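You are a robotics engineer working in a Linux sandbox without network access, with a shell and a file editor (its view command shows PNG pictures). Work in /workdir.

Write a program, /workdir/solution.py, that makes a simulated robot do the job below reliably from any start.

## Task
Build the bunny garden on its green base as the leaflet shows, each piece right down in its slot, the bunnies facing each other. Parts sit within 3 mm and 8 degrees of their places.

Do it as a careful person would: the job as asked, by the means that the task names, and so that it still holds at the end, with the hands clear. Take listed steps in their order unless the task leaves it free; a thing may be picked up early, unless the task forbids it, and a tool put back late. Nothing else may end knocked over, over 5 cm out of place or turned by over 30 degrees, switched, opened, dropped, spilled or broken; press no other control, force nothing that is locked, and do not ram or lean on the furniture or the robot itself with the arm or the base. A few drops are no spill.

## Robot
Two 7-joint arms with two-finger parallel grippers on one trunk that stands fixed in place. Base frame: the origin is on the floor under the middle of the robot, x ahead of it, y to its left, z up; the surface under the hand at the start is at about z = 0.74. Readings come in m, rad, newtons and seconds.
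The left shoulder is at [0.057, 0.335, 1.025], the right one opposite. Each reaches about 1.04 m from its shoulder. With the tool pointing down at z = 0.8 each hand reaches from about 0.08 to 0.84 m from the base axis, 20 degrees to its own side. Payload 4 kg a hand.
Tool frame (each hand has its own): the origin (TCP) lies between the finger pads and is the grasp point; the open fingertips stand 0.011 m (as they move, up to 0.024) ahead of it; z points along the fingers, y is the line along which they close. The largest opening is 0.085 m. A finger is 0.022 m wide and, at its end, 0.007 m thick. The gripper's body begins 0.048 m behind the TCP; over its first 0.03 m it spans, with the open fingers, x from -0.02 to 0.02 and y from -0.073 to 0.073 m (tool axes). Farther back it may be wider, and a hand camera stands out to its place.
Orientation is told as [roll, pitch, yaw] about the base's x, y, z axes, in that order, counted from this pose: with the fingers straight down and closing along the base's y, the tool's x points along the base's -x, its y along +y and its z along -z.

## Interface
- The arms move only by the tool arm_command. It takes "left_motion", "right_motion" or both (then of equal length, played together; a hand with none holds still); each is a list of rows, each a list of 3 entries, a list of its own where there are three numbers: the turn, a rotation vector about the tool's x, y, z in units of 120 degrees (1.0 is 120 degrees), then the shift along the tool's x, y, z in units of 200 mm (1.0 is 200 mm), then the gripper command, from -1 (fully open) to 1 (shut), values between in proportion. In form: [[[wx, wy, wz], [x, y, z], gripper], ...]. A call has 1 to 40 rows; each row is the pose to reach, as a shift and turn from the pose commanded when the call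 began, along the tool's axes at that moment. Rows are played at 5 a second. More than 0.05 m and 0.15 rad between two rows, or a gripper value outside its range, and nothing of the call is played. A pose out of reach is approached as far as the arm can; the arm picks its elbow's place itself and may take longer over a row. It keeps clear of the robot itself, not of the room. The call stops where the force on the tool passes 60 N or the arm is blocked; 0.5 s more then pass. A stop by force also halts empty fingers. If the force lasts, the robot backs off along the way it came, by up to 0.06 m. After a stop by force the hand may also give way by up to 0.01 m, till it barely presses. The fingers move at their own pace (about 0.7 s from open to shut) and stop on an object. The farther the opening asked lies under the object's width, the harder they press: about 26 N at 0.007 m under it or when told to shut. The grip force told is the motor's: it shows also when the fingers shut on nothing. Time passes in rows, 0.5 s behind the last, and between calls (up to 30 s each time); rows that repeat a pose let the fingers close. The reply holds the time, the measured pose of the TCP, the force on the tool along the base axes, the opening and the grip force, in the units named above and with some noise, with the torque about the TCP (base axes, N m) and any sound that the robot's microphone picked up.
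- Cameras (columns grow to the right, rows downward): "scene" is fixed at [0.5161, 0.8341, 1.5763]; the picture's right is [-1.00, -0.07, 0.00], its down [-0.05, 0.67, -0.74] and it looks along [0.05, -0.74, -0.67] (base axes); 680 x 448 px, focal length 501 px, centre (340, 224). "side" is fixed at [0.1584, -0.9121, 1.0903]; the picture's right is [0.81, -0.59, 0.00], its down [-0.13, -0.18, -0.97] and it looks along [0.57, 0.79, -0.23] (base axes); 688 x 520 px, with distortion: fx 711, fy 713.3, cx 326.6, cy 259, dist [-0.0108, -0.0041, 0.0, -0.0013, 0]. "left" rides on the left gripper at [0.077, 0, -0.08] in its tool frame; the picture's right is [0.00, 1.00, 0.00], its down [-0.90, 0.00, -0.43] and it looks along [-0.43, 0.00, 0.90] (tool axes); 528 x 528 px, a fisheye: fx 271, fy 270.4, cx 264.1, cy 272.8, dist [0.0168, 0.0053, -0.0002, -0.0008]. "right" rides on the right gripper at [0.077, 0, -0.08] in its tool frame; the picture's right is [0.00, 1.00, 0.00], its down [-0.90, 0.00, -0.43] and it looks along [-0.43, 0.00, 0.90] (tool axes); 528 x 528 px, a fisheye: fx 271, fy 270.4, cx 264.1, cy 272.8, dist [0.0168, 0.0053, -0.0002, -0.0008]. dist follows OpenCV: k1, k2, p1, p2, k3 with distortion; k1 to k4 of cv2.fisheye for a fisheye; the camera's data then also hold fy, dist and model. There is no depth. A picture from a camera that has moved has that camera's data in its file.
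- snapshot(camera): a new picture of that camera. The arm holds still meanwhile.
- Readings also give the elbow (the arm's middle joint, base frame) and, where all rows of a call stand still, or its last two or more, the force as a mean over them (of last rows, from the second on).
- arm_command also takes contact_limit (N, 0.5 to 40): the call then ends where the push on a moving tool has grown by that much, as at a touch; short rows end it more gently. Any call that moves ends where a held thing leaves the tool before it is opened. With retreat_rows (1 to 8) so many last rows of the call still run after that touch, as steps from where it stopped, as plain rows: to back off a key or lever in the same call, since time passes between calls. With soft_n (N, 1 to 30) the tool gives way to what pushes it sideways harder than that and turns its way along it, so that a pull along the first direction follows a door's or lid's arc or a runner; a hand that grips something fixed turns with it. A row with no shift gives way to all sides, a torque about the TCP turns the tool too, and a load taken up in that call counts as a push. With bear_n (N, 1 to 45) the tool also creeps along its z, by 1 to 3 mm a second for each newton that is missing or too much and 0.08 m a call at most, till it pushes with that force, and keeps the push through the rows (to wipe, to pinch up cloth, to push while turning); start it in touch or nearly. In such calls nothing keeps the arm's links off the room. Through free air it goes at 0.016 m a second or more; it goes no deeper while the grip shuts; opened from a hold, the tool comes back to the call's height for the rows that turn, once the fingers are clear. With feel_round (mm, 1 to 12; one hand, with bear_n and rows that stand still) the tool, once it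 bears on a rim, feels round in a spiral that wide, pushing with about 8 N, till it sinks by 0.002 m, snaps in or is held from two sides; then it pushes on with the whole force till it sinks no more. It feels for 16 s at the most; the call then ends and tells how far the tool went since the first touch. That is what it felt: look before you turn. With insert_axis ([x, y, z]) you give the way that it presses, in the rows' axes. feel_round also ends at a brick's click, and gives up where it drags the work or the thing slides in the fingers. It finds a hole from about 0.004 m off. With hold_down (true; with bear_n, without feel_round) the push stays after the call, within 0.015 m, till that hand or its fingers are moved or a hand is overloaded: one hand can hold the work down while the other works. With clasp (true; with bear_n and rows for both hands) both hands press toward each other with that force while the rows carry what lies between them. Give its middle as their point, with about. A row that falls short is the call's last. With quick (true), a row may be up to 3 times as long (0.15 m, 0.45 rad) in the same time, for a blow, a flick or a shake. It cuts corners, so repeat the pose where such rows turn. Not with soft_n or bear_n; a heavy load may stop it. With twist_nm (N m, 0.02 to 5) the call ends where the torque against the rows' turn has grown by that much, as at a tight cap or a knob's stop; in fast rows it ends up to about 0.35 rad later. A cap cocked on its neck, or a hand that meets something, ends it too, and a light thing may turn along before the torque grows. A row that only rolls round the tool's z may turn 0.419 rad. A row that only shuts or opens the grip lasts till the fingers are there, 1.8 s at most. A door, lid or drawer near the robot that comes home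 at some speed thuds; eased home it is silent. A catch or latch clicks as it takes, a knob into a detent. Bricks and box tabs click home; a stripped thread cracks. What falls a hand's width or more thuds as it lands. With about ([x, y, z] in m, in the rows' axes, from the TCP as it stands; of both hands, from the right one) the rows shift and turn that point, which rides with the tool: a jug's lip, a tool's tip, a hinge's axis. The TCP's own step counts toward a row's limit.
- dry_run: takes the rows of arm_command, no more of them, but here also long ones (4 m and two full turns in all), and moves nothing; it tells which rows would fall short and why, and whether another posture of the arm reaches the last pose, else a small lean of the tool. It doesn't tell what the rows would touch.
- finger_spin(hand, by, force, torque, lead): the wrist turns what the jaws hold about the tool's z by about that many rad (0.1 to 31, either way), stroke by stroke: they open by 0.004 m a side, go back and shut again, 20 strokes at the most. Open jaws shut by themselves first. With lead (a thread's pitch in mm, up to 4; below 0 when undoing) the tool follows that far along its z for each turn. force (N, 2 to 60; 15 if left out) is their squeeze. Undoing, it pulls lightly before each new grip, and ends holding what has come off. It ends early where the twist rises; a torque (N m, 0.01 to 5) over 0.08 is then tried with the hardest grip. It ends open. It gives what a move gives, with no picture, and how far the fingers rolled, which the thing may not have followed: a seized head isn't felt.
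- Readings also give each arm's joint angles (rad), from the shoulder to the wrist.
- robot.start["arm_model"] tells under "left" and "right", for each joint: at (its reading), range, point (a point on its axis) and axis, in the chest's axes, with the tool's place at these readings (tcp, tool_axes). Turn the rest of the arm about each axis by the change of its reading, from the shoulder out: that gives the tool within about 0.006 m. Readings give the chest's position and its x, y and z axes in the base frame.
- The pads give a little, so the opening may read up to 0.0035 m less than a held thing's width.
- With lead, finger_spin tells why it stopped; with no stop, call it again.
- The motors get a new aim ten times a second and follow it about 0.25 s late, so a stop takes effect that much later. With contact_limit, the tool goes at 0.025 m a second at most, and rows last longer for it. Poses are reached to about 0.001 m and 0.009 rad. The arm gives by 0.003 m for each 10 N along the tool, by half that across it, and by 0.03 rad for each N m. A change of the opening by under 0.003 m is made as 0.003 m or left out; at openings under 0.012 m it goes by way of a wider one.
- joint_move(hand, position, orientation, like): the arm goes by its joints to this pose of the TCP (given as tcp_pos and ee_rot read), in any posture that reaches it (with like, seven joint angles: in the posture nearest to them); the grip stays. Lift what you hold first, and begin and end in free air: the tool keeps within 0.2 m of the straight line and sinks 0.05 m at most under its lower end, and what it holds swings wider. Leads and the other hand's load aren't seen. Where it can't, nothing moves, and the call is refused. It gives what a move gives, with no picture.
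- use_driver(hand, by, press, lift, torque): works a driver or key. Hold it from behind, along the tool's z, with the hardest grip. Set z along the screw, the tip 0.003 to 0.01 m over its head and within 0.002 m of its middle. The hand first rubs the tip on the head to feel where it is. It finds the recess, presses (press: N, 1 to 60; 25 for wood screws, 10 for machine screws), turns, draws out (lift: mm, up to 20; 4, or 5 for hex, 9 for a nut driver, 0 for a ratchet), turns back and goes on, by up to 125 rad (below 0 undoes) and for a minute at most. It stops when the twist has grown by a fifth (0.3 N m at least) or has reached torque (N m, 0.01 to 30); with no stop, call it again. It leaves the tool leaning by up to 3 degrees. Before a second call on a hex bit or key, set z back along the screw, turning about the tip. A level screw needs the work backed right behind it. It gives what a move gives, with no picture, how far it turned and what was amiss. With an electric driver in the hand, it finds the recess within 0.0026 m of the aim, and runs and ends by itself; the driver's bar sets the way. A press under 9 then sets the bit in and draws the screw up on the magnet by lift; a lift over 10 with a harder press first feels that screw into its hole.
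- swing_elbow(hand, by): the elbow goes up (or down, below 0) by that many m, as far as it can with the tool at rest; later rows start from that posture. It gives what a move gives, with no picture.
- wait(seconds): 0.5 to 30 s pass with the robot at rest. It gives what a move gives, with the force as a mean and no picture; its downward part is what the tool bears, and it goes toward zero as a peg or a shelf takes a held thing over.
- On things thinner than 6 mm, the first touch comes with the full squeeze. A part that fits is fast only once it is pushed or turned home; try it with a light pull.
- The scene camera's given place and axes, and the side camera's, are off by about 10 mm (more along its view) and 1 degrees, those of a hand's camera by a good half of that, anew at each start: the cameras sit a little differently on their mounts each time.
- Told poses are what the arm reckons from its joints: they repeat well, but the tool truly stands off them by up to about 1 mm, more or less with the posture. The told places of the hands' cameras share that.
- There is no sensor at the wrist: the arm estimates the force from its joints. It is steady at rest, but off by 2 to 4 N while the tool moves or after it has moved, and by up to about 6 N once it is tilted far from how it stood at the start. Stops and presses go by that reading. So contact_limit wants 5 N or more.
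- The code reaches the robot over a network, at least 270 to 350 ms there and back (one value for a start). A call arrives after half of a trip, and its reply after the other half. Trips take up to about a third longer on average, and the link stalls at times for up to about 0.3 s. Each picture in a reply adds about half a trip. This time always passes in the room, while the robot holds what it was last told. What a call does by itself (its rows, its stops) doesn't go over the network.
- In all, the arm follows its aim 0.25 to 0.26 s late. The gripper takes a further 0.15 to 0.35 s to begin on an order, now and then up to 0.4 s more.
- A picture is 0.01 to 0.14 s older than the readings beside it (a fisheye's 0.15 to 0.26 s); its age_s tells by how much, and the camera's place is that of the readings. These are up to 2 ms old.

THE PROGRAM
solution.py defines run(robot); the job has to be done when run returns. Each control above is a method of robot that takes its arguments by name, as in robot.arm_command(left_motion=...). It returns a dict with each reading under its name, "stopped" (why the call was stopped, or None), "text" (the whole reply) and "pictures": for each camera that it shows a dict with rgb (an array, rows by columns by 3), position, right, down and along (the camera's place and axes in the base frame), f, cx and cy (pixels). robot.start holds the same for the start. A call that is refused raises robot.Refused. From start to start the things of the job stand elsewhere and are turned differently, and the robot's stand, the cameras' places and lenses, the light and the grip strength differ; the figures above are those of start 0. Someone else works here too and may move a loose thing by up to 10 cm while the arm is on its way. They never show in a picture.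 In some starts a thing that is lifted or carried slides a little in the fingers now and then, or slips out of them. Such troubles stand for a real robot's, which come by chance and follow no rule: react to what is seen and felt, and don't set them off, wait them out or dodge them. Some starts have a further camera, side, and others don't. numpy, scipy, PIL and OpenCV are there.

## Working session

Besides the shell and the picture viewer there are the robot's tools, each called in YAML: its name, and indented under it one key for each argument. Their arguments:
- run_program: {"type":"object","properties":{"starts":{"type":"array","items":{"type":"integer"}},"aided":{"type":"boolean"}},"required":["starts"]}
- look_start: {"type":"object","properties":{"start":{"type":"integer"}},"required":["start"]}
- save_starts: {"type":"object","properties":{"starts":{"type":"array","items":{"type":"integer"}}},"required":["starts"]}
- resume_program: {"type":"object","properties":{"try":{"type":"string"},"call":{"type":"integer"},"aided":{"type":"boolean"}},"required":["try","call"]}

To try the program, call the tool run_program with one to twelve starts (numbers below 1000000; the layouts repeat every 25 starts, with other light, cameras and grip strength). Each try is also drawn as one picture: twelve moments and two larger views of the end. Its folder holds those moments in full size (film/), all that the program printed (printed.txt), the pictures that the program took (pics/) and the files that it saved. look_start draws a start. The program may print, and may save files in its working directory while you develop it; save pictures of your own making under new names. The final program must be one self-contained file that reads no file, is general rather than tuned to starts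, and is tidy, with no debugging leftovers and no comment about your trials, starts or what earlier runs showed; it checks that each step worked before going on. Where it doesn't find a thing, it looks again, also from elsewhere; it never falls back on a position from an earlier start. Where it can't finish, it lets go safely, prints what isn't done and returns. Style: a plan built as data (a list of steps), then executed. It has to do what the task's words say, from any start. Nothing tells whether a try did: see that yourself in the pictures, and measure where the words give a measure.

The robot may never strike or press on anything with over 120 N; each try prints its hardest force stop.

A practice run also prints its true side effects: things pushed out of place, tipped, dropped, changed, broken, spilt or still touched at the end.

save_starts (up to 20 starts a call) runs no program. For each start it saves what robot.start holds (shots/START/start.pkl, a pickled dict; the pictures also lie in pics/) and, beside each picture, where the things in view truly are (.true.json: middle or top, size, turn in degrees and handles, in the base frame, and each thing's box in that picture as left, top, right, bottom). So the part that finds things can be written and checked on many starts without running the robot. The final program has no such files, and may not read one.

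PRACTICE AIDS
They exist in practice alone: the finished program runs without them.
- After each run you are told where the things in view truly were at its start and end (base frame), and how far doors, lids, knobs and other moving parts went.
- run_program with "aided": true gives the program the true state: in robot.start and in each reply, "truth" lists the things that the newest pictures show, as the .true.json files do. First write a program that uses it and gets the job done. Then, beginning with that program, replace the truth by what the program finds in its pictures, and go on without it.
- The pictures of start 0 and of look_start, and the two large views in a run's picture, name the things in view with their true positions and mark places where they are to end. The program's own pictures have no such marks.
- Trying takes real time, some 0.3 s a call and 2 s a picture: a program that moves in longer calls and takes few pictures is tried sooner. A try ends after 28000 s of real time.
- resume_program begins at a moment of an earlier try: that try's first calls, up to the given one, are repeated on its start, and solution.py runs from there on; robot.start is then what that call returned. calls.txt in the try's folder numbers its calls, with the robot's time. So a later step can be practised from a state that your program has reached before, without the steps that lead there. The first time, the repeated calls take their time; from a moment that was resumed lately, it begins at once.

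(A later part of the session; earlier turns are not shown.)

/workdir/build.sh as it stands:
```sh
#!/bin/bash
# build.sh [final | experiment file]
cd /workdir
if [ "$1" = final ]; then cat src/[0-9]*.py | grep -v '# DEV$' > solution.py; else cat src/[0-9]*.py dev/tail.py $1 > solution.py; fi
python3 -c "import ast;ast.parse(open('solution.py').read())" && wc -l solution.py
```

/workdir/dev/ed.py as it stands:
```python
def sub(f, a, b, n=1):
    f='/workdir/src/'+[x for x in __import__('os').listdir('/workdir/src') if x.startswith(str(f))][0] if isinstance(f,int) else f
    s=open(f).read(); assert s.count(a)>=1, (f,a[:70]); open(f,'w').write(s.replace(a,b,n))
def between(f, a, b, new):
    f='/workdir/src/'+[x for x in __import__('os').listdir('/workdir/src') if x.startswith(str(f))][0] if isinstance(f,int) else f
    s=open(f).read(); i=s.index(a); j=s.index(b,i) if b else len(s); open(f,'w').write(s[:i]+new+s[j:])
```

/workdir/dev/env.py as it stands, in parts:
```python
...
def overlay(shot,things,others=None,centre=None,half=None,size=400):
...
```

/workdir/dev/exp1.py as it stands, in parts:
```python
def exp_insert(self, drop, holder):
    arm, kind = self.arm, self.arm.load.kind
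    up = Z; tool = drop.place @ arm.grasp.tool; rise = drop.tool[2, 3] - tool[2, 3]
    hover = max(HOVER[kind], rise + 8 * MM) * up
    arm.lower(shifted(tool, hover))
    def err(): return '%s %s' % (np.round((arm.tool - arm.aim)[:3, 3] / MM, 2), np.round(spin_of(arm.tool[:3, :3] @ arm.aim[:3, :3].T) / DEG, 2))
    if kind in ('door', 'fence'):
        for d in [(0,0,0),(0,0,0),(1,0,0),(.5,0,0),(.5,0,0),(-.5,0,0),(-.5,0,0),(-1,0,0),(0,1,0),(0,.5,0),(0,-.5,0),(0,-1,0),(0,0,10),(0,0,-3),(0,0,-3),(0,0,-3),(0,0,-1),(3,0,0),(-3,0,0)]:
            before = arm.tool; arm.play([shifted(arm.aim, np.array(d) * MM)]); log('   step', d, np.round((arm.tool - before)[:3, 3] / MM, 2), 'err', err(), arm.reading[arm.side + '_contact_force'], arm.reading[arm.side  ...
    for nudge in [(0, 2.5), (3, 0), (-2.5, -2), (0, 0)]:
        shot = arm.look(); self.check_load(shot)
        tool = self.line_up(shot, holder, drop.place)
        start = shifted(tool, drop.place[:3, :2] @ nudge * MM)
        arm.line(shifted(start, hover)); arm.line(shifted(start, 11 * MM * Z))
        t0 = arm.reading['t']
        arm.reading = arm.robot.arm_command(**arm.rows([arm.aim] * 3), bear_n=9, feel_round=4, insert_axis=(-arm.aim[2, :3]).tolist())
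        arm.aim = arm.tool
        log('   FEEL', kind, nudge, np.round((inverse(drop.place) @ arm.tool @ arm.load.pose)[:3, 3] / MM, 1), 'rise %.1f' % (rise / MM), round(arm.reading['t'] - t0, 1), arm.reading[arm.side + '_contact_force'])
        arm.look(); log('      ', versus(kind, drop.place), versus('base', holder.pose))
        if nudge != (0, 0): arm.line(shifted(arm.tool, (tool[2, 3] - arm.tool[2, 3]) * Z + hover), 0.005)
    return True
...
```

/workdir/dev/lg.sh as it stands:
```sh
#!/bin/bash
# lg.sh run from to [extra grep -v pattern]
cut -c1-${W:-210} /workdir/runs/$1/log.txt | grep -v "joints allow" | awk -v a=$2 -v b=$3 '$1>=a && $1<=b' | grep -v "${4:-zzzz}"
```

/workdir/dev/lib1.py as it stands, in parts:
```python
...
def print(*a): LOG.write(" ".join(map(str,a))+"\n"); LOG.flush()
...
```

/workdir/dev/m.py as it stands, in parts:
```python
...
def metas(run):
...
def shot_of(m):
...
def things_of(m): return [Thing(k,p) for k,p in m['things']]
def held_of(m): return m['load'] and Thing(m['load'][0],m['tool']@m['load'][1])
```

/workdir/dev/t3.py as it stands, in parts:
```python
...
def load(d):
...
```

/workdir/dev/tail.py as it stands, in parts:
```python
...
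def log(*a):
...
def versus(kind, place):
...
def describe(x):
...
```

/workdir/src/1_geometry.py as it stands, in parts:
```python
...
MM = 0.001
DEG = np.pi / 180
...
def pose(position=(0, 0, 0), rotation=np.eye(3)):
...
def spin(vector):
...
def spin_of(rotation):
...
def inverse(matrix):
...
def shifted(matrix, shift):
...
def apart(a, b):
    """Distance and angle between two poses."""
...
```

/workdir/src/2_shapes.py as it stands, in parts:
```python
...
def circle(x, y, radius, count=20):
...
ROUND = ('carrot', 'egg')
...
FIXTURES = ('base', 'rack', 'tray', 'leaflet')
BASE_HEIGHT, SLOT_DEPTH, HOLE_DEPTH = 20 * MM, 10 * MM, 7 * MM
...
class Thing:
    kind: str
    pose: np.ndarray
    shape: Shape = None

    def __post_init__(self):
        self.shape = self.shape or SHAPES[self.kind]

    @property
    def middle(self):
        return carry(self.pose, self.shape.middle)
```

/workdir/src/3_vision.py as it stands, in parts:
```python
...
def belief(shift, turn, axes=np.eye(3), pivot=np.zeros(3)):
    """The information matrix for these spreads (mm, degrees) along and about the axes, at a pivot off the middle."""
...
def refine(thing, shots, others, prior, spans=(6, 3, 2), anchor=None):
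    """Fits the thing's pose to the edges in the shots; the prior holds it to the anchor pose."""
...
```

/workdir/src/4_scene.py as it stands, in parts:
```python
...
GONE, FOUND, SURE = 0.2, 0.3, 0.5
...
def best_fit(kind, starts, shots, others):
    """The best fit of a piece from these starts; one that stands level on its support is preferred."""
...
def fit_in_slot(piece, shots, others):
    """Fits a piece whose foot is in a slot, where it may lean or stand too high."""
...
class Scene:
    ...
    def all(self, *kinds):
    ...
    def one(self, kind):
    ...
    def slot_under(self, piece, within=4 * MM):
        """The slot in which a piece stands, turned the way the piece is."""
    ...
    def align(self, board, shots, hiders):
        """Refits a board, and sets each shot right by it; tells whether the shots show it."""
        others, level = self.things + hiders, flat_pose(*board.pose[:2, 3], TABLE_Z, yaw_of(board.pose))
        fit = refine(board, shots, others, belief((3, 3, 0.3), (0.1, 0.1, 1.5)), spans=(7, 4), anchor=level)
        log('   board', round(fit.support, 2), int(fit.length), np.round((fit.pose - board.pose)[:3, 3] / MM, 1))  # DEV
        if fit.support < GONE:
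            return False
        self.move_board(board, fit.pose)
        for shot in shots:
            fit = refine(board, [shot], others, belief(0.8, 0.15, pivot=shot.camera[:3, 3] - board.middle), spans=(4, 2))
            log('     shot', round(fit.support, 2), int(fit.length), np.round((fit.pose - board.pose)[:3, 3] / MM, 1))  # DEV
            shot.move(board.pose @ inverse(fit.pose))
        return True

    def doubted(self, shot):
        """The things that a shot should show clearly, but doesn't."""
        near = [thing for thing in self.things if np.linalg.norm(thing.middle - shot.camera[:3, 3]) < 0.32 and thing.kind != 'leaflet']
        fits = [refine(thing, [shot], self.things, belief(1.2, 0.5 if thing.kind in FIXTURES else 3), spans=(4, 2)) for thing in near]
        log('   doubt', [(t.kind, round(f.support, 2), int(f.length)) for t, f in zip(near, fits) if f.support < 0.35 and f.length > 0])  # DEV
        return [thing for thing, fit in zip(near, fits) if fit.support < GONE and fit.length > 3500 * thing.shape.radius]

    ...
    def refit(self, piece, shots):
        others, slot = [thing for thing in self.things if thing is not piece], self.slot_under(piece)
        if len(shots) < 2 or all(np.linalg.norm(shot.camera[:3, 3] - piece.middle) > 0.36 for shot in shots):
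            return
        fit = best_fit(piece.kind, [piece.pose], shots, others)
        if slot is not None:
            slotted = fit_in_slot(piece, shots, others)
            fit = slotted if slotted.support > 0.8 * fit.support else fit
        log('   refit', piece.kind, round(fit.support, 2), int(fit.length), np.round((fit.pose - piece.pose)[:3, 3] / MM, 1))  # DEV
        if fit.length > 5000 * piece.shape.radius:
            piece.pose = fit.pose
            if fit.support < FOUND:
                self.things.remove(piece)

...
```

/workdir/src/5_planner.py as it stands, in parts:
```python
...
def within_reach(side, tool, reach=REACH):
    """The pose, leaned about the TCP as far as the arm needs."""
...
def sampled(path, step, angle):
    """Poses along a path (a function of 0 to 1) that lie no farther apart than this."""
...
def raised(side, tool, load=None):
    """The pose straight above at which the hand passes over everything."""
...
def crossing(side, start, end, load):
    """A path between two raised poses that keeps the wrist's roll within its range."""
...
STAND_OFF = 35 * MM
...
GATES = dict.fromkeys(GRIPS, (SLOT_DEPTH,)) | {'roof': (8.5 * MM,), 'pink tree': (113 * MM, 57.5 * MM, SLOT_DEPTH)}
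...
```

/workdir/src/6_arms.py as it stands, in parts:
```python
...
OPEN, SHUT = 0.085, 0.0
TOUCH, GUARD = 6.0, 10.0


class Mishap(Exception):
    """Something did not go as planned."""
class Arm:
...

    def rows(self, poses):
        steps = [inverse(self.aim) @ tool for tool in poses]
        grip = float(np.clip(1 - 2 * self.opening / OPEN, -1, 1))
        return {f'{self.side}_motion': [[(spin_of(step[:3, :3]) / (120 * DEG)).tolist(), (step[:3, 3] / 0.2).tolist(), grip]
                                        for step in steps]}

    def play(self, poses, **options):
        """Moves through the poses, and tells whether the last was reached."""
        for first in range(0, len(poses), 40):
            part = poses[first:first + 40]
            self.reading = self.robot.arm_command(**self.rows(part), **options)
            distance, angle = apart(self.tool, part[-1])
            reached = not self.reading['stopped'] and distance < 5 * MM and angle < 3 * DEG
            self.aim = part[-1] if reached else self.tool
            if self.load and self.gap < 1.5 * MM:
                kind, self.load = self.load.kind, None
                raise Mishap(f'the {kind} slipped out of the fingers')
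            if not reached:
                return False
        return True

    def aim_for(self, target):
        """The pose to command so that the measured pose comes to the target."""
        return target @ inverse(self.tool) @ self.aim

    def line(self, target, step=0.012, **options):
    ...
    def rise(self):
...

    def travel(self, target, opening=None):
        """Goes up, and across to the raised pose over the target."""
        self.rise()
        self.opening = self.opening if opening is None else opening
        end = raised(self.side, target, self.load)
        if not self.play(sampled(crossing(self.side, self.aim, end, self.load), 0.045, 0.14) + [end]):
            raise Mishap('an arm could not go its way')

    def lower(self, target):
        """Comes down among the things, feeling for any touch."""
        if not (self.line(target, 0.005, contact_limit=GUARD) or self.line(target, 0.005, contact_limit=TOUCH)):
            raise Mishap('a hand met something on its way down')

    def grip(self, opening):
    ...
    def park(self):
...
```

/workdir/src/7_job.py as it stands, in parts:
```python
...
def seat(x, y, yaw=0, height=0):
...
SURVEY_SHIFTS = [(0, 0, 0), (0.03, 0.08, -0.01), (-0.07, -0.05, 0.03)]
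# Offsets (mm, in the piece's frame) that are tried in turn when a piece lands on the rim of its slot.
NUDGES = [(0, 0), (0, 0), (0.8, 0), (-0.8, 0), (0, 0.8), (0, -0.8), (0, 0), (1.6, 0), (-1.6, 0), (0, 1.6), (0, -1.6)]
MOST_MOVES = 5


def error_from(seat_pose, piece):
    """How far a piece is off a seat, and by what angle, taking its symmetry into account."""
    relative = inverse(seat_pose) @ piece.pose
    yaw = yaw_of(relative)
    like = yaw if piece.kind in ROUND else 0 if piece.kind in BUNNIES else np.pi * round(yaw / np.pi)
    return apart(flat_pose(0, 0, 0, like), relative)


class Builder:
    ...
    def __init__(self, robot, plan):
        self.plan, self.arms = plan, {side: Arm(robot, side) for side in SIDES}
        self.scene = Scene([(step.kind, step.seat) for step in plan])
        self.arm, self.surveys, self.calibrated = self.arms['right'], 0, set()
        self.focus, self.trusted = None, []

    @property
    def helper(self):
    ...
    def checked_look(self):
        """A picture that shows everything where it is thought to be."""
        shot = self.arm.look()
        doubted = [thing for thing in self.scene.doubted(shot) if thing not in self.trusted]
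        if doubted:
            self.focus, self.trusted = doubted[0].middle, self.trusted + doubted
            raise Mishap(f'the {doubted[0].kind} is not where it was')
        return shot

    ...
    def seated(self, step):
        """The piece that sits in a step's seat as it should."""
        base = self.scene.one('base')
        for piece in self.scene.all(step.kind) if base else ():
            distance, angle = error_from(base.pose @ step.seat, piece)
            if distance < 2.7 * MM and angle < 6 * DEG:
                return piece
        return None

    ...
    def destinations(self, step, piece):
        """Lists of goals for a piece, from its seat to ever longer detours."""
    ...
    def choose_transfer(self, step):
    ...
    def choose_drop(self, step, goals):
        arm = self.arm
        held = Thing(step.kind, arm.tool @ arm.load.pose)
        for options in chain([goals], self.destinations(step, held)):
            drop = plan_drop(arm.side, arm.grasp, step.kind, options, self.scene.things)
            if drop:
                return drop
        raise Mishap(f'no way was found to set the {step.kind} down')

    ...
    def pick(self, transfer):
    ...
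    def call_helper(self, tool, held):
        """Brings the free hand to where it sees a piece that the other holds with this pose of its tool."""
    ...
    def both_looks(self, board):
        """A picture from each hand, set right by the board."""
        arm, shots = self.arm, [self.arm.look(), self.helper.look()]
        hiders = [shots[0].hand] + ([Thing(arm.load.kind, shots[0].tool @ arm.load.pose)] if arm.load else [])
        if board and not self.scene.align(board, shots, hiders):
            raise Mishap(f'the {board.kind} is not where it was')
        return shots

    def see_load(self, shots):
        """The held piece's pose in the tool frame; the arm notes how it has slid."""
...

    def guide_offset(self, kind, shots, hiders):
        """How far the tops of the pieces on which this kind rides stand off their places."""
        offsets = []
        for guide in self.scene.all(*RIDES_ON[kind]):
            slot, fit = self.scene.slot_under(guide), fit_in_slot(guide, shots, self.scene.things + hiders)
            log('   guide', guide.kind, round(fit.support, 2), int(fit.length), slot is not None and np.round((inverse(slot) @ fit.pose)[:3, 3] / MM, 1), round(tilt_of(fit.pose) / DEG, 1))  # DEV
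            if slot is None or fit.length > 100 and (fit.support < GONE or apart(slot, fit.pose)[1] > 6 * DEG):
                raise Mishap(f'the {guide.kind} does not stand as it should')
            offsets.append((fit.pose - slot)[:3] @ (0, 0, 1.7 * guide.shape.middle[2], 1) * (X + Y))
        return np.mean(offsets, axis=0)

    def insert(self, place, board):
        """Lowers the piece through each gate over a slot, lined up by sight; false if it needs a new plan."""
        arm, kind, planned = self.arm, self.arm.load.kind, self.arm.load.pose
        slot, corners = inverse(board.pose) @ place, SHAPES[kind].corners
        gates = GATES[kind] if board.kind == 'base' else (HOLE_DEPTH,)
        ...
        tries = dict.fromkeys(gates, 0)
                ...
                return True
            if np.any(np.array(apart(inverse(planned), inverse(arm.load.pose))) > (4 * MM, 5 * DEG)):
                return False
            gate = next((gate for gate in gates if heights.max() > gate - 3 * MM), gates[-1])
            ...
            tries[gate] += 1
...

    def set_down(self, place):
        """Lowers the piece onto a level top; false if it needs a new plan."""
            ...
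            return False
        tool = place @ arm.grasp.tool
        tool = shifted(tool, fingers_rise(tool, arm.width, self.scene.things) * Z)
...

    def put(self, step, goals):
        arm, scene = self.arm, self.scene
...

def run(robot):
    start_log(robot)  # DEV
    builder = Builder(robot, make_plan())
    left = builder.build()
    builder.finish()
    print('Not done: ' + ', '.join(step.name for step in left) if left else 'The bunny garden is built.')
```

View /workdir/view/a.png

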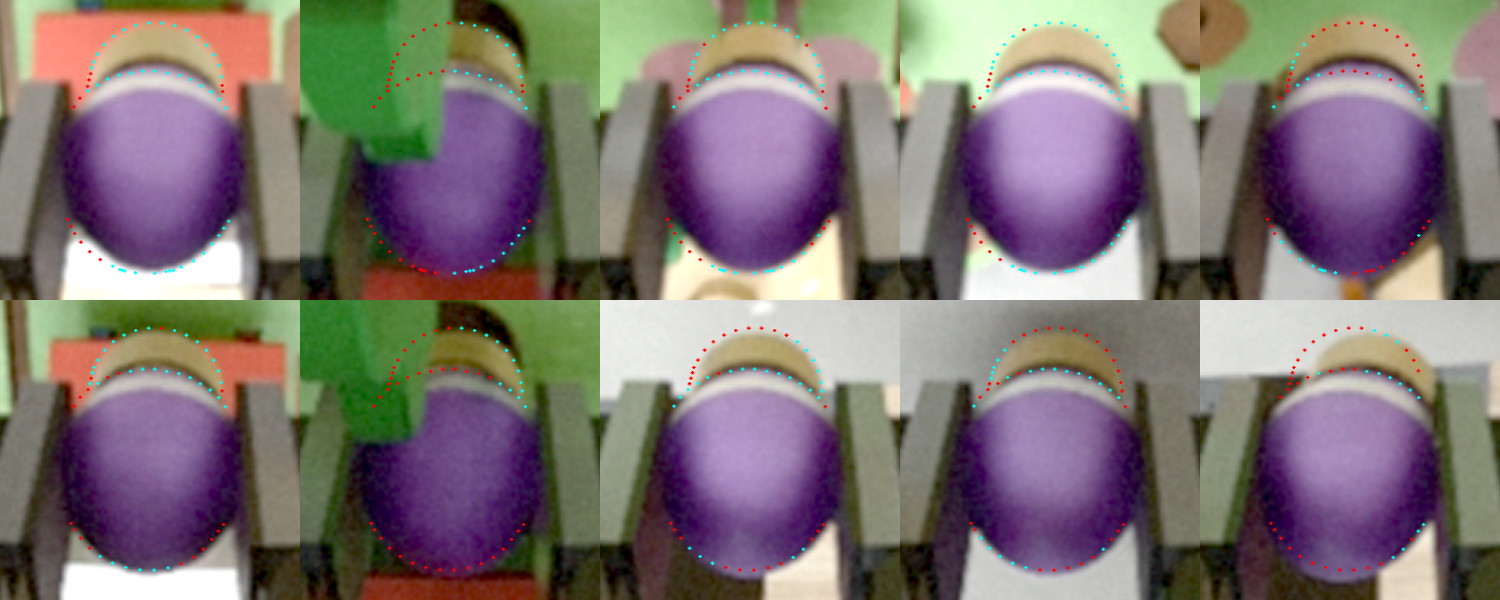

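```bash
cd /workdir && cat > /tmp/e.py <<'E'
exec(open('/workdir/dev/ed.py').read())
sub(4,"            slotted = fit_in_slot(piece, shots, others)\n","            slotted = fit_in_slot(Thing(piece.kind, slot), shots, others)\n")
sub(6,"TOUCH, GUARD = 6.0, 10.0\n","TOUCH, GUARD = 6.0, 10.0\nHOME_POSTURE = [-0.4, 0.1, 0.0, 1.8, 0.0, 1.25, 0.35]\n")
between(6,"    def play(","    def aim_for",'''    def command(self, control, **arguments):
        try:
            self.reading = control(**arguments)
        except self.robot.Refused as refusal:
            raise Mishap(f'the robot refused a move: {refusal}') from refusal
        if self.load and self.gap < 1.5 * MM:
            kind, self.load, self.aim = self.load.kind, None, self.tool
            raise Mishap(f'the {kind} slipped out of the fingers')

    def play(self, poses, **options):
        """Moves through the poses, and tells whether the last was reached."""
        for first in range(0, len(poses), 40):
            part = poses[first:first + 40]
            self.command(self.robot.arm_command, **self.rows(part), **options)
            distance, angle = apart(self.tool, part[-1])
            if self.reading['stopped'] or distance > 5 * MM or angle > 3 * DEG:
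                self.aim = self.tool
                return False
            self.aim = part[-1]
        return True

''')
between(6,"    def travel(","    def lower(",'''    def unwind(self):
        """Goes home by the joints, into the posture that the planning counts on."""
        if self.tool[2, 3] < 0.95:
            self.line(within_reach(self.side, shifted(self.tool, (0.98 - self.tool[2, 3]) * Z)), 0.022)
        self.command(self.robot.joint_move, hand=self.side, position=self.home[:3, 3].tolist(), orientation=[0, 0, np.pi],
                     like=HOME_POSTURE)
        self.aim = self.tool

    def travel(self, target, opening=None):
        """Goes up, and across to the raised pose over the target."""
        self.rise()
        self.opening = self.opening if opening is None else opening
        end = raised(self.side, target, self.load)
        for _ in range(2):
            if self.play(sampled(crossing(self.side, self.aim, end, self.load), 0.045, 0.14) + [end]):
                return
            self.unwind()
        raise Mishap('an arm could not go its way')

''')
between(7,"# Offsets (mm, in","\n\ndef error_from",'''# Offsets (mm, in the piece's frame) that are tried in turn when a piece lands on the rim of its slot.
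NUDGES = np.vstack([np.zeros((2, 2)), circle(0, 0, 0.9, 4)[[0, 2, 1, 3]], circle(0, 0, 1.7, 8)[[0, 4, 2, 6, 1, 5, 3, 7]]])
MOST_MOVES = 10
''')
sub(7,"        self.focus, self.trusted = None, []\n","        self.focus, self.trusted, self.step = None, [], None\n")
sub(7,"distance < 2.7 * MM and angle < 6 * DEG","distance < 3.2 * MM and angle < 6 * DEG")
sub(7,'''        if fit.support < GONE:
            raise Mishap(f'the {arm.load.kind} cannot be made out in the fingers')
        seen = inverse(shots[0].tool) @ fit.pose
        change = seen @ inverse(arm.load.pose)
        arm.load.pose = pose(change[:3, 3] * (X + Z), spin(spin_of(change[:3, :3]) * Y)) @ arm.load.pose
''','''        if fit.support < GONE:
            return arm.load.pose
        seen = inverse(shots[0].tool) @ fit.pose
        change = seen @ inverse(arm.load.pose)
        slid = pose(change[:3, 3] * (X + Z), spin(spin_of(change[:3, :3]) * Y)) @ arm.load.pose
        arm.load.pose = seen if arm.load.kind in ROUND else slid
''')
sub(7,'''    def guide_offset(''','''    def has_slid(self, grasp):
        return np.any(np.array(apart(grasp.tool, self.arm.grasp.tool)) > (4 * MM, 5 * DEG))

    def guide_offset(''')
sub(7,"    def insert(self, place, board):","    def insert(self, place, board, grasp):")
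sub(7,"arm, kind, planned = self.arm, self.arm.load.kind, self.arm.load.pose","arm, kind = self.arm, self.arm.load.kind")
sub(7,"            if np.any(np.array(apart(inverse(planned), inverse(arm.load.pose))) > (4 * MM, 5 * DEG)):\n","            if self.has_slid(grasp):\n")
between(7,"    def set_down(","        tool = place @ arm.grasp.tool",'''    def set_down(self, place, grasp):
        """Lowers the piece onto a level top; false if it needs a new plan."""
        arm = self.arm
        self.see_load(self.both_looks(None))
        if self.has_slid(grasp):
            return False
''')
between(7,"    def put(","\n\ndef run(",'''    def bring(self, drop, board):
        """Carries the piece to its place and lowers it; false if it needs a new plan."""
        arm, kind, grasp = self.arm, self.arm.load.kind, self.arm.grasp
        arm.rise()
        self.helper.park()
        arm.travel(drop.tool)
        self.focus = Thing(kind, drop.place).middle
        self.see_load([self.checked_look()])
        if self.has_slid(grasp):
            return False
        hover = (GATES[kind][0] if board and board.kind == 'base' else SLOT_DEPTH) + 14 * MM
        tool = within_reach(arm.side, shifted(drop.place @ arm.grasp.tool, hover * drop.place[:3, 2]))
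        self.call_helper(tool, Thing(kind, shifted(drop.place, hover / 2 * Z)))
        arm.lower(tool)
        return self.insert(drop.place, board, grasp) if board else self.set_down(drop.place, grasp)

    def let_go(self, drop, board):
        """Opens the fingers, draws back and checks that the piece stays as it was put."""
        arm, scene = self.arm, self.scene
        piece = Thing(arm.load.kind, arm.tool @ arm.load.pose)
        piece.pose = scene.slot_under(piece, 0.02) if board else drop.place
        scene.things.append(piece)
        arm.load = scene.held = None
        arm.grip(drop.opening)
        arm.line(shifted(arm.tool, STAND_OFF * drop.away), 0.007)
        arm.rise()
        shots = self.both_looks(board)
        others = [thing for thing in scene.things if thing is not piece] + [shots[0].hand]
        fit = fit_in_slot(piece, shots, others) if board else best_fit(piece.kind, [piece.pose], shots, others)
        distance, angle = apart(fit.pose, piece.pose)
        log('   placed', round(fit.support, 2), int(fit.length), np.round((fit.pose - piece.pose)[:3, 3] / MM, 1), round(angle / DEG, 1), versus(piece.kind, fit.pose))  # DEV
        self.helper.park()
        if fit.support < FOUND or board and (distance > 2.5 * MM or angle > 4.5 * DEG):
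            raise Mishap(f'the {piece.kind} may not stand as it should')
        piece.pose, self.focus = fit.pose, None

    def put(self, step, goals):
        for _ in range(5):
            drop = self.choose_drop(step, goals)
            log('DROP', step.name, describe(drop))  # DEV
            board = None
            if self.scene.slot_under(Thing(step.kind, drop.place)) is not None:
                board = min(self.scene.all('base', 'rack'), key=lambda board: apart(board.pose, drop.place)[0])
            if self.bring(drop, board):
                return self.let_go(drop, board)
        raise Mishap(f'the {step.kind} keeps sliding in the fingers')

    def advance(self, step):
        """Brings a step's piece one move nearer to its seat."""
        goals = []
        if not self.arm.load:
            transfer, goals = self.choose_transfer(step)
            self.pick(transfer)
        self.put(step, goals)
        self.trusted = []

    # ------------------------------------------------------------ the whole job

    def attempt(self, name, action, *arguments):
        """Runs an action, and tells whether it went well."""
        try:
            action(*arguments)
        except Mishap as mishap:
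            print(f'{name}: {mishap}')
            log('MISHAP', name, mishap)  # DEV
            if self.scene.held and not self.arm.load:
                self.focus, self.scene.held = self.arm.tool[:3, 3], None
            return False
        return True

    def undone(self):
        return [step for step in self.plan if not self.seated(step)]

    def build(self):
        """Works through the steps, goes back to any that came undone, and ends with a look at the whole."""
        for arm in [*self.arms.values()] * 2:
            if apart(arm.aim, arm.home)[0] > 0.02:
                self.attempt('getting ready', arm.unwind)
        moves, sure, checked = dict.fromkeys([None, *self.plan], 0), False, False
        while self.arm.load or self.undone() or not checked:
            step = self.step if self.arm.load else next(iter(self.undone()), None)
            self.step, moves[step] = step, moves[step] + 1
            if moves[step] > MOST_MOVES:
                break
            if step is None:
                self.focus, sure = self.scene.one('base').middle, False
            sure = sure or self.attempt('looking', self.take_stock)
            checked = sure and step is None
            if sure and step and self.scene.one('base') and (self.arm.load or step is next(iter(self.undone()), None)):
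                sure = self.attempt(step.name, self.advance, step)

    def finish(self):
        for arm in self.arms.values():
            self.attempt('clearing the hands', arm.park)
''')
sub(7,'''    left = builder.build()
    builder.finish()
''','''    builder.build()
    builder.finish()
    left = builder.undone()
''')
E
python3 /tmp/e.py && ./build.sh && cat > dev/t_doubt.py <<'E'
exec(open('/workdir/dev/m.py').read())
for run in sys.argv[1:]:
    M=metas(run); want=[int(l.split()[0]) for l in open(f'/workdir/runs/{run}/log.txt') if 'doubt' in l]
    for k in want:
        m=M[k]; s=shot_of(m); th=things_of(m); h=held_of(m)
        near=[t for t in th if np.linalg.norm(t.middle-s.camera[:3,3])<.32 and t.kind!='leaflet']
        fits=[refine(t,[s],th+([h] if h else []),belief(1.2,.5 if t.kind in FIXTURES else 3),spans=(4,2)) for t in near]
        bad=[(t.kind,round(float(f.support),2),int(f.length),int(3500*t.shape.radius)) for t,f in zip(near,fits) if f.support<.4 and f.length>1500*t.shape.radius]
        if bad: print(run[-6:],k,bad)
E
python3 dev/t_doubt.py 011_start3 011_start4 011_start5
```

```text
1981 solution.py
start3 171 [('egg', 0.36, 148, 87)]
start3 212 [('pink tree', 0.18, 95, 203)]
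start3 220 [('pink tree', 0.26, 99, 203)]
start4 41 [('egg', 0.39, 100, 87)]
start4 182 [('beige bunny', 0.39, 187, 120), ('egg', 0.35, 171, 87), ('pink tree', 0.32, 221, 203)]
start4 206 [('egg', 0.36, 154, 87)]
start4 323 [('egg', 0.36, 154, 87)]
start5 86 [('beige bunny', 0.37, 186, 120)]
start5 183 [('pink tree', 0.19, 166, 203)]
start5 191 [('pink tree', 0.17, 176, 203)]
start5 211 [('pink tree', 0.15, 173, 203)]
```

```bash
cd /workdir && cat > /tmp/e.py <<'E'
exec(open('/workdir/dev/ed.py').read())
between(4,"    def doubted(","        log('   doubt'",'''    def doubted(self, shot, hiders):
        """The things that a shot should show clearly, but doesn't."""
        near = [thing for thing in self.things
                if 0.12 < np.linalg.norm(thing.middle - shot.camera[:3, 3]) < 0.32 and thing.kind != 'leaflet']
        fits = [refine(thing, [shot], self.things + hiders, belief(1.2, 0.5 if thing.kind in FIXTURES else 3), spans=(4, 2))
                for thing in near]
''')
sub(4,"if f.support < 0.35 and f.length > 0]","if f.support < 0.3 and f.length > 60]")
sub(6,'''    def rows(self, poses):''','''    @property
    def held(self):
        """The load, if any, as a list of things in the base frame."""
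        return [Thing(self.load.kind, self.tool @ self.load.pose)] if self.load else []

    def rows(self, poses):''')
sub(7,"self.scene.doubted(shot) if","self.scene.doubted(shot, self.arm.held) if")
sub(7,"        hiders = [shots[0].hand] + ([Thing(arm.load.kind, shots[0].tool @ arm.load.pose)] if arm.load else [])\n","")
sub(7,"self.scene.align(board, shots, hiders)","self.scene.align(board, shots, [shots[0].hand] + arm.held)")
sub(7,'''        held = Thing(step.kind, arm.tool @ arm.load.pose)
        for options in chain([goals], self.destinations(step, held)):''','''        for options in chain([goals], self.destinations(step, *arm.held)):''')
sub(7,"        piece = Thing(arm.load.kind, arm.tool @ arm.load.pose)\n","        piece, = arm.held\n")
E
python3 /tmp/e.py && ./build.sh
```

```text
1986 solution.py
```

run_program:
  starts: [3,4,5,9]
  aided: true

```text
start 3: the program ran to its end; ended at 1457 s after 694 calls; force stops 0; side effects: none; picture: runs/012_start3/film.png
truly, at the start (base frame, m): garden base middle [0.677, 0.001, 0.75], turned -85.0 degrees; picket fence middle [0.575, 0.339, 0.771], turned -87.0 degrees; picket fence middle [0.619, 0.341, 0.771], turned -87.0 degrees; picket fence middle [0.663, 0.343, 0.771], turned -87.0 degrees; picket fence middle [0.707, 0.345, 0.771], turned -87.0 degrees; hutch door wall middle [0.582, 0.205, 0.782], turned -87.0 degrees; hutch window wall middle [0.626, 0.207, 0.782], turned -87.0 degrees; hutch roof middle [0.776, -0.334, 0.771], turned 153.0 degrees; green tree half middle [0.67, 0.209, 0.799], turned -87.0 degrees; pink tree half middle [0.714, 0.211, 0.799], turned -87.0 degrees; wooden carrot middle [0.536, -0.423, 0.749], turned 46.0 degrees; wooden carrot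 middle [0.562, -0.166, 0.769], turned -33.0 degrees; wooden carrot middle [0.568, -0.254, 0.769], turned 52.0 degrees; wooden carrot middle [0.682, -0.151, 0.769], turned -81.0 degrees; black garden bunny middle [0.634, -0.23, 0.775], turned -168.0 degrees; beige garden bunny middle [0.702, -0.239, 0.775], turned -117.0 degrees
truly, at the end (base frame, m): garden base middle [0.676, 0.001, 0.75], turned -85.0 degrees; picket fence middle [0.747, 0.063, 0.779], turned 95.0 degrees; picket fence middle [0.757, -0.046, 0.779], turned 95.0 degrees; picket fence middle [0.677, 0.118, 0.779], turned 5.0 degrees; picket fence middle [0.699, -0.113, 0.779], turned 5.0 degrees; hutch door wall middle [0.673, 0.059, 0.79], turned -85.0 degrees; hutch window wall middle [0.719, 0.063, 0.79], turned -85.0 degrees; hutch roof middle [0.697, 0.061, 0.822], turned 95.0 degrees; green tree half middle [0.708, -0.059, 0.807], turned -84.0 degrees; pink tree half middle [0.708, -0.059, 0.807], turned 6.0 degrees; wooden carrot middle [0.613, -0.014, 0.78], turned -69.0 degrees; wooden carrot middle [0.604, 0.085, 0.78], turned -11.0 degrees; wooden carrot middle [0.607, 0.052, 0.78], turned 112.0 degrees; wooden carrot middle [0.61, 0.019, 0.78], turned -121.0 degrees; black garden bunny middle [0.643, 0.048, 0.776], turned 95.0 degrees; beige garden bunny middle [0.629, -0.072, 0.776], turned -85.0 degrees
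back right fence: the green tree is not where it was
carrot 4: the carrot does not go into its slot
The bunny garden is built.

start 4: the program ran to its end; ended at 1401 s after 633 calls; force stops 0; side effects: none; picture: runs/012_start4/film.png
truly, at the start (base frame, m): garden base middle [0.678, -0.023, 0.75], turned -86.0 degrees; picket fence middle [0.552, 0.303, 0.771], turned -84.0 degrees; picket fence middle [0.595, 0.308, 0.771], turned -84.0 degrees; picket fence middle [0.639, 0.313, 0.771], turned -84.0 degrees; picket fence middle [0.683, 0.317, 0.771], turned -84.0 degrees; hutch door wall middle [0.567, 0.17, 0.782], turned -84.0 degrees; hutch window wall middle [0.61, 0.174, 0.782], turned -84.0 degrees; hutch roof middle [0.744, -0.404, 0.771], turned 4.0 degrees; green tree half middle [0.654, 0.179, 0.799], turned -84.0 degrees; pink tree half middle [0.698, 0.184, 0.799], turned -84.0 degrees; wooden carrot middle [0.54, -0.276, 0.769], turned 171.0 degrees; wooden carrot middle [0.55, -0.19, 0.769], turned 88.0 degrees; wooden carrot middle [0.601, -0.35, 0.772], turned -91.0 degrees; wooden carrot middle [0.6, -0.4, 0.772], turned -91.0 degrees; black garden bunny middle [0.631, -0.296, 0.775], turned -3.0 degrees; beige garden bunny middle [0.709, -0.259, 0.775], turned 81.0 degrees
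truly, at the end (base frame, m): garden base middle [0.677, -0.024, 0.75], turned -86.0 degrees; picket fence middle [0.749, 0.036, 0.779], turned 94.0 degrees; picket fence middle [0.757, -0.073, 0.779], turned -86.0 degrees; picket fence middle [0.682, 0.093, 0.779], turned 4.0 degrees; picket fence middle [0.697, -0.139, 0.779], turned 4.0 degrees; hutch door wall middle [0.675, 0.034, 0.79], turned -86.0 degrees; hutch window wall middle [0.722, 0.038, 0.79], turned -86.0 degrees; hutch roof middle [0.7, 0.036, 0.822], turned 94.0 degrees; green tree half middle [0.707, -0.084, 0.807], turned -86.0 degrees; pink tree half middle [0.708, -0.083, 0.807], turned 4.0 degrees; wooden carrot middle [0.61, 0.029, 0.78], turned -130.0 degrees; wooden carrot middle [0.607, 0.062, 0.78], turned -158.0 degrees; wooden carrot middle [0.614, -0.037, 0.78], turned 32.0 degrees; wooden carrot middle [0.612, -0.004, 0.78], turned -87.0 degrees; black garden bunny middle [0.645, 0.024, 0.776], turned 94.0 degrees; beige garden bunny middle [0.628, -0.095, 0.776], turned -86.0 degrees
The bunny garden is built.

start 5: the program ran to its end; ended at 1352 s after 623 calls; force stops 0; side effects: none; picture: runs/012_start5/film.png
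truly, at the start (base frame, m): garden base middle [0.649, -0.024, 0.75], turned -175.0 degrees; picket fence middle [0.637, 0.347, 0.771], turned -92.0 degrees; picket fence middle [0.681, 0.346, 0.771], turned -92.0 degrees; picket fence middle [0.725, 0.344, 0.771], turned -92.0 degrees; picket fence middle [0.769, 0.343, 0.771], turned -92.0 degrees; hutch door wall middle [0.632, 0.213, 0.782], turned -92.0 degrees; hutch window wall middle [0.676, 0.212, 0.782], turned -92.0 degrees; hutch roof middle [0.739, -0.332, 0.776], turned -91.0 degrees; green tree half middle [0.72, 0.21, 0.799], turned -92.0 degrees; pink tree half middle [0.764, 0.209, 0.799], turned -92.0 degrees; wooden carrot middle [0.726, -0.157, 0.769], turned -164.0 degrees; wooden carrot middle [0.572, -0.274, 0.769], turned 15.0 degrees; wooden carrot middle [0.795, -0.211, 0.769], turned 81.0 degrees; wooden carrot middle [0.574, -0.187, 0.769], turned -168.0 degrees; black garden bunny middle [0.664, -0.188, 0.775], turned -62.0 degrees; beige garden bunny middle [0.721, -0.253, 0.775], turned 25.0 degrees
truly, at the end (base frame, m): garden base middle [0.648, -0.024, 0.75], turned -174.0 degrees; picket fence middle [0.711, -0.094, 0.779], turned 6.0 degrees; picket fence middle [0.601, -0.105, 0.779], turned 6.0 degrees; picket fence middle [0.765, -0.024, 0.779], turned 96.0 degrees; picket fence middle [0.534, -0.048, 0.779], turned 96.0 degrees; hutch door wall middle [0.706, -0.021, 0.79], turned 5.0 degrees; hutch window wall middle [0.711, -0.067, 0.79], turned -175.0 degrees; hutch roof middle [0.708, -0.043, 0.822], turned 5.0 degrees; green tree half middle [0.589, -0.056, 0.807], turned 6.0 degrees; pink tree half middle [0.59, -0.057, 0.807], turned -84.0 degrees; wooden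 carrot middle [0.699, 0.045, 0.78], turned 93.0 degrees; wooden carrot middle [0.633, 0.038, 0.78], turned 159.0 degrees; wooden carrot middle [0.665, 0.042, 0.78], turned 44.0 degrees; wooden carrot middle [0.731, 0.048, 0.78], turned -175.0 degrees; black garden bunny middle [0.695, 0.01, 0.776], turned 6.0 degrees; beige garden bunny middle [0.575, 0.022, 0.776], turned -174.0 degrees
beige bunny: the beige bunny is not where it was
beige bunny: the beige bunny is not where it was
beige bunny: the beige bunny is not where it was
beige bunny: the beige bunny is not where it was
beige bunny: the beige bunny is not where it was
beige bunny: the beige bunny is not where it was
beige bunny: the beige bunny is not where it was
The bunny garden is built.

start 9: the program ran to its end; ended at 220 s after 79 calls; force stops 0; side effects: none; picture: runs/012_start9/film.png
truly, at the start (base frame, m): garden base middle [0.68, 0.066, 0.75], turned -90.0 degrees; picket fence middle [0.575, 0.399, 0.771], turned -87.0 degrees; picket fence middle [0.619, 0.401, 0.771], turned -87.0 degrees; picket fence middle [0.663, 0.403, 0.771], turned -87.0 degrees; picket fence middle [0.707, 0.406, 0.771], turned -87.0 degrees; hutch door wall middle [0.582, 0.265, 0.782], turned -87.0 degrees; hutch window wall middle [0.625, 0.267, 0.782], turned -87.0 degrees; hutch roof middle [0.756, -0.288, 0.771], turned -5.0 degrees; green tree half middle [0.669, 0.269, 0.799], turned -87.0 degrees; pink tree half middle [0.713, 0.271, 0.799], turned -87.0 degrees; wooden carrot middle [0.683, -0.333, 0.769], turned -90.0 degrees; wooden carrot middle [0.548, -0.094, 0.769], turned -84.0 degrees; wooden carrot middle [0.682, -0.415, 0.769], turned -2.0 degrees; wooden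 carrot middle [0.753, -0.085, 0.769], turned 173.0 degrees; black garden bunny middle [0.653, -0.116, 0.775], turned 162.0 degrees; beige garden bunny middle [0.754, -0.148, 0.775], turned -31.0 degrees
truly, at the end (base frame, m): garden base middle [0.68, 0.066, 0.75], turned -90.0 degrees; picket fence middle [0.575, 0.399, 0.771], turned -87.0 degrees; picket fence middle [0.619, 0.401, 0.771], turned -87.0 degrees; picket fence middle [0.663, 0.403, 0.771], turned -87.0 degrees; picket fence middle [0.707, 0.406, 0.771], turned -87.0 degrees; hutch door wall middle [0.681, 0.124, 0.79], turned -89.0 degrees; hutch window wall middle [0.744, 0.105, 0.763], turned -129.0 degrees; hutch roof middle [0.756, -0.288, 0.771], turned -5.0 degrees; green tree half middle [0.67, 0.269, 0.799], turned -87.0 degrees; pink tree half middle [0.714, 0.271, 0.799], turned -87.0 degrees; wooden carrot middle [0.683, -0.333, 0.769], turned -90.0 degrees; wooden carrot middle [0.548, -0.094, 0.769], turned -84.0 degrees; wooden carrot middle [0.682, -0.415, 0.769], turned -2.0 degrees; wooden carrot middle [0.753, -0.085, 0.769], turned 173.0 degrees; black garden bunny middle [0.653, -0.116, 0.775], turned 162.0 degrees; beige garden bunny middle [0.754, -0.148, 0.775], turned -31.0 degrees
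window wall: the window slipped out of the fingers
window wall: no way was found to take the window
window wall: no way was found to take the window
window wall: no way was found to take the window
window wall: no way was found to take the window
window wall: no way was found to take the window
window wall: no way was found to take the window
window wall: no way was found to take the window
window wall: no way was found to take the window
window wall: no way was found to take the window
Not done: window wall, roof, green tree, pink tree, egg, black bunny, beige bunny, back left fence, back right fence, left fence, right fence, carrot 1, carrot 2, carrot 3, carrot 4
```

```bash
cd /workdir && W=230 dev/lg.sh 012_start9 30 999 "shot\|refit\|board\|doubt \[\]" | tail -32 | head -24; tail -22 runs/012_start9/calls.txt; W=170 dev/lg.sh 012_start5 0 999 "shot\|refit\|board\|doubt \[\]" | grep -A3 -B3 MISHAP | head -30
```

```text
  33   106    seen 0.75 167 [0.  0.5 0. ] [-0.  -0.  -0.6] | vs truth [-1.   0.3  0.2] y-1 t1/0
  36   112    grip 6.0 [ 0.4 -0.4  0.3]
  38   116 DROP door wall 0.0 at [0.681 0.124 0.75 ] tilt 0 open 15 back
  40   118    held 0.73 175 [-1.7  0.   0.3] [ 0.2 -1.   0.1] | vs truth [-0.8  0.  -0.1] y-0 t1/0
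  40   118    view (array([-0.16, -0.04,  0.11]), array([ 0.8, -0. ]), 45)
  44   130    held 0.77 370 [ 0.3 -0.4 -0.6] [0.5 0.4 0.3] | vs truth [-1.4  0.2  0.3] y-0 t0/0
  44   130    at [-0.8 -0.2 24. ] [-0.3 -0.  -0.5] h 23.9..24.0 rise 0.0
  45   133      settle [0.1 0.1 0.4]
  48   136    held 0.7 222 [-0.4  0.2  0.1] [ 0.1 -0.2  0. ] | vs truth [-1.2  0.5  1.2] y-0 t1/1
  48   136    at [0.1 0.2 0.9] [ 0.4 -0.1  0.4] h 0.8..1.0 rise 0.0
  53   143    placed 0.71 295 [ 0.2 -0.   0.4] 0.3 | vs truth [-0.7 -0.3  0.4] y-1 t0/0
  55   160 PICK window right cost 1.6 w6 tip [-22.   0.  22.] lean 45 | pick 0.4 at [0.625 0.267 0.741] tilt 0 open 18 back q [ 0.8 -1.5] r 0.669 | drop 0.1 q [ 1.  -1.6] r 0.697
  59   170    seen 0.82 168 [ 1.2  0.2 -0. ] [0. 0. 0.] | vs truth [-0.2 -0.1 -0.6] y-0 t0/0
  62   176    grip 6.0 [0.5 0.8 0.4]
  64   180 DROP window wall 0.1 at [0.727 0.124 0.75 ] tilt 0 open 15 back
  66   182    held 0.81 229 [-0.3 -0.2  0. ] [0.4 0.  0.2] | vs truth [-0.2 -0.2 -0.9] y-1 t1/1
  66   182    view (array([-0.17,  0.  ,  0.1 ]), array([ 0.8, -2.3]), 45)
  68   191    ~ right ['stopped in row 16 (right hand): the held thing left the tool; the commanded pose is now the measured one']
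  68   191 MISHAP window wall the window slipped out of the fingers
  76   208 scene lacks {} seated X...............
  76   208 MISHAP window wall no way was found to take the window
  76   208 MISHAP window wall no way was found to take the window
  76   208 MISHAP window wall no way was found to take the window
  76   208 MISHAP window wall no way was found to take the window
58 164.5 s arm_command
59 164.9 s snapshot
60 170.1 s arm_command
61 170.5 s snapshot
62 171.8 s arm_command
63 174.5 s arm_command
64 176.2 s arm_command
65 177.9 s arm_command
66 180.0 s arm_command
67 181.9 s arm_command
68 182.3 s snapshot
69 186.8 s arm_command
70 190.8 s arm_command
71 192.4 s arm_command
72 197.0 s arm_command
73 200.9 s arm_command
74 201.3 s snapshot
75 204.6 s arm_command
76 205.0 s snapshot
77 208.3 s arm_command
78 208.7 s snapshot
79 220.2 s arm_command
 253   561    placed 0.44 426 [-1.2 -0.2 -0. ] 0.4 | vs truth [-0.3  0.9 -0.7] y-0 t0/0
 254   565 PICK beige bunny right cost 2.5 w44 tip [0. 0. 4.] lean 0 | pick 0.0 at [0.539 0.12  0.74 ] tilt 0 open 56 back q [1.1 1. ] r 0.658 | drop 2.1 q [ 1.1 -0.8] r 
 258   572    seen 0.15 425 [-0.5 -0.6  0. ] [-0.   0.   0.3] | vs truth [-0.8  0.3 -0.7] y-0 t1/0
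 258   572 MISHAP beige bunny the beige bunny is not where it was
 266   590 scene lacks {} seated XXXXXXX.........
 267   594 PICK beige bunny right cost 2.7 w44 tip [0. 0. 4.] lean 0 | pick 0.0 at [0.538 0.12  0.74 ] tilt 3 open 56 back q [1.2 0.9] r 0.668 | drop 2.2 q [ 1.1 -0.8] r 
 271   604    seen 0.09 431 [-0.9 -0.8  0.1] [-0.  -0.  -1.3] | vs truth [-0.6 -0.1 -0.9] y-1 t3/0
 271   604 MISHAP beige bunny the beige bunny is not where it was
 279   621 scene lacks {} seated XXXXXXX.........
 280   625 PICK beige bunny right cost 2.6 w44 tip [0. 0. 4.] lean 0 | pick 0.0 at [0.538 0.12  0.74 ] tilt 1 open 56 back q [1.2 0.9] r 0.660 | drop 2.2 q [ 1.1 -0.8] r 
 284   635    seen 0.15 426 [ 0.1 -0.8  0. ] [-0.   0.  -0.2] | vs truth [-0.4  0.5 -0.5] y0 t1/0
 284   635 MISHAP beige bunny the beige bunny is not where it was
 292   652 scene lacks {} seated XXXXXXX.........
 293   656 PICK beige bunny right cost 2.6 w44 tip [0. 0. 4.] lean 0 | pick 0.0 at [0.538 0.12  0.74 ] tilt 3 open 56 back q [1.2 0.9] r 0.669 | drop 2.2 q [ 1.1 -0.8] r 
 295   660    doubt [('beige bunny', (0.26), 252)]
 297   666    seen 0.09 424 [-0.9 -0.9  0.1] [-0.  -0.  -0.6] | vs truth [-0.4  0.  -0.8] y-0 t3/0
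 297   666 MISHAP beige bunny the beige bunny is not where it was
 305   683 scene lacks {} seated XXXXXXX.........
 306   687 PICK beige bunny right cost 2.6 w44 tip [0. 0. 4.] lean 0 | pick 0.0 at [0.539 0.12  0.74 ] tilt 0 open 56 back q [1.1 0.9] r 0.660 | drop 2.2 q [ 1.1 -0.8] r 
 310   696    seen 0.13 420 [-0.6 -0.8  0.1] [-0.   0.   1.1] | vs truth [-0.6  0.3 -0.7] y1 t1/0
 310   696 MISHAP beige bunny the beige bunny is not where it was
 318   713 scene lacks {} seated XXXXXXX.........
 319   718 PICK beige bunny right cost 2.6 w44 tip [0. 0. 4.] lean 0 | pick 0.0 at [0.538 0.12  0.74 ] tilt 4 open 56 back q [1.2 0.9] r 0.668 | drop 2.2 q [ 1.1 -0.8] r 
 321   722    doubt [('beige bunny', (0.29), 246)]
 323   729    seen 0.1 430 [-1.  -0.7  0.1] [ 0.   0.  -1.2] | vs truth [-0.2 -0.1 -0.7] y-1 t4/0
 323   729 MISHAP beige bunny the beige bunny is not where it was
 331   746 scene lacks {} seated XXXXXXX.........
 332   750 PICK beige bunny right cost 2.6 w44 tip [0. 0. 4.] lean 0 | pick 0.0 at [0.538 0.12  0.74 ] tilt 4 open 56 back q [1.2 0.9] r 0.671 | drop 2.2 q [ 1.1 -0.8] r 
 334   754    doubt [('beige bunny', (0.28), 252)]
 336   760    seen 0.07 433 [-0.8 -1.2  0.1] [-0.  -0.  -1.1] | vs truth [-0.2 -0.2 -0.7] y-1 t4/0
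```

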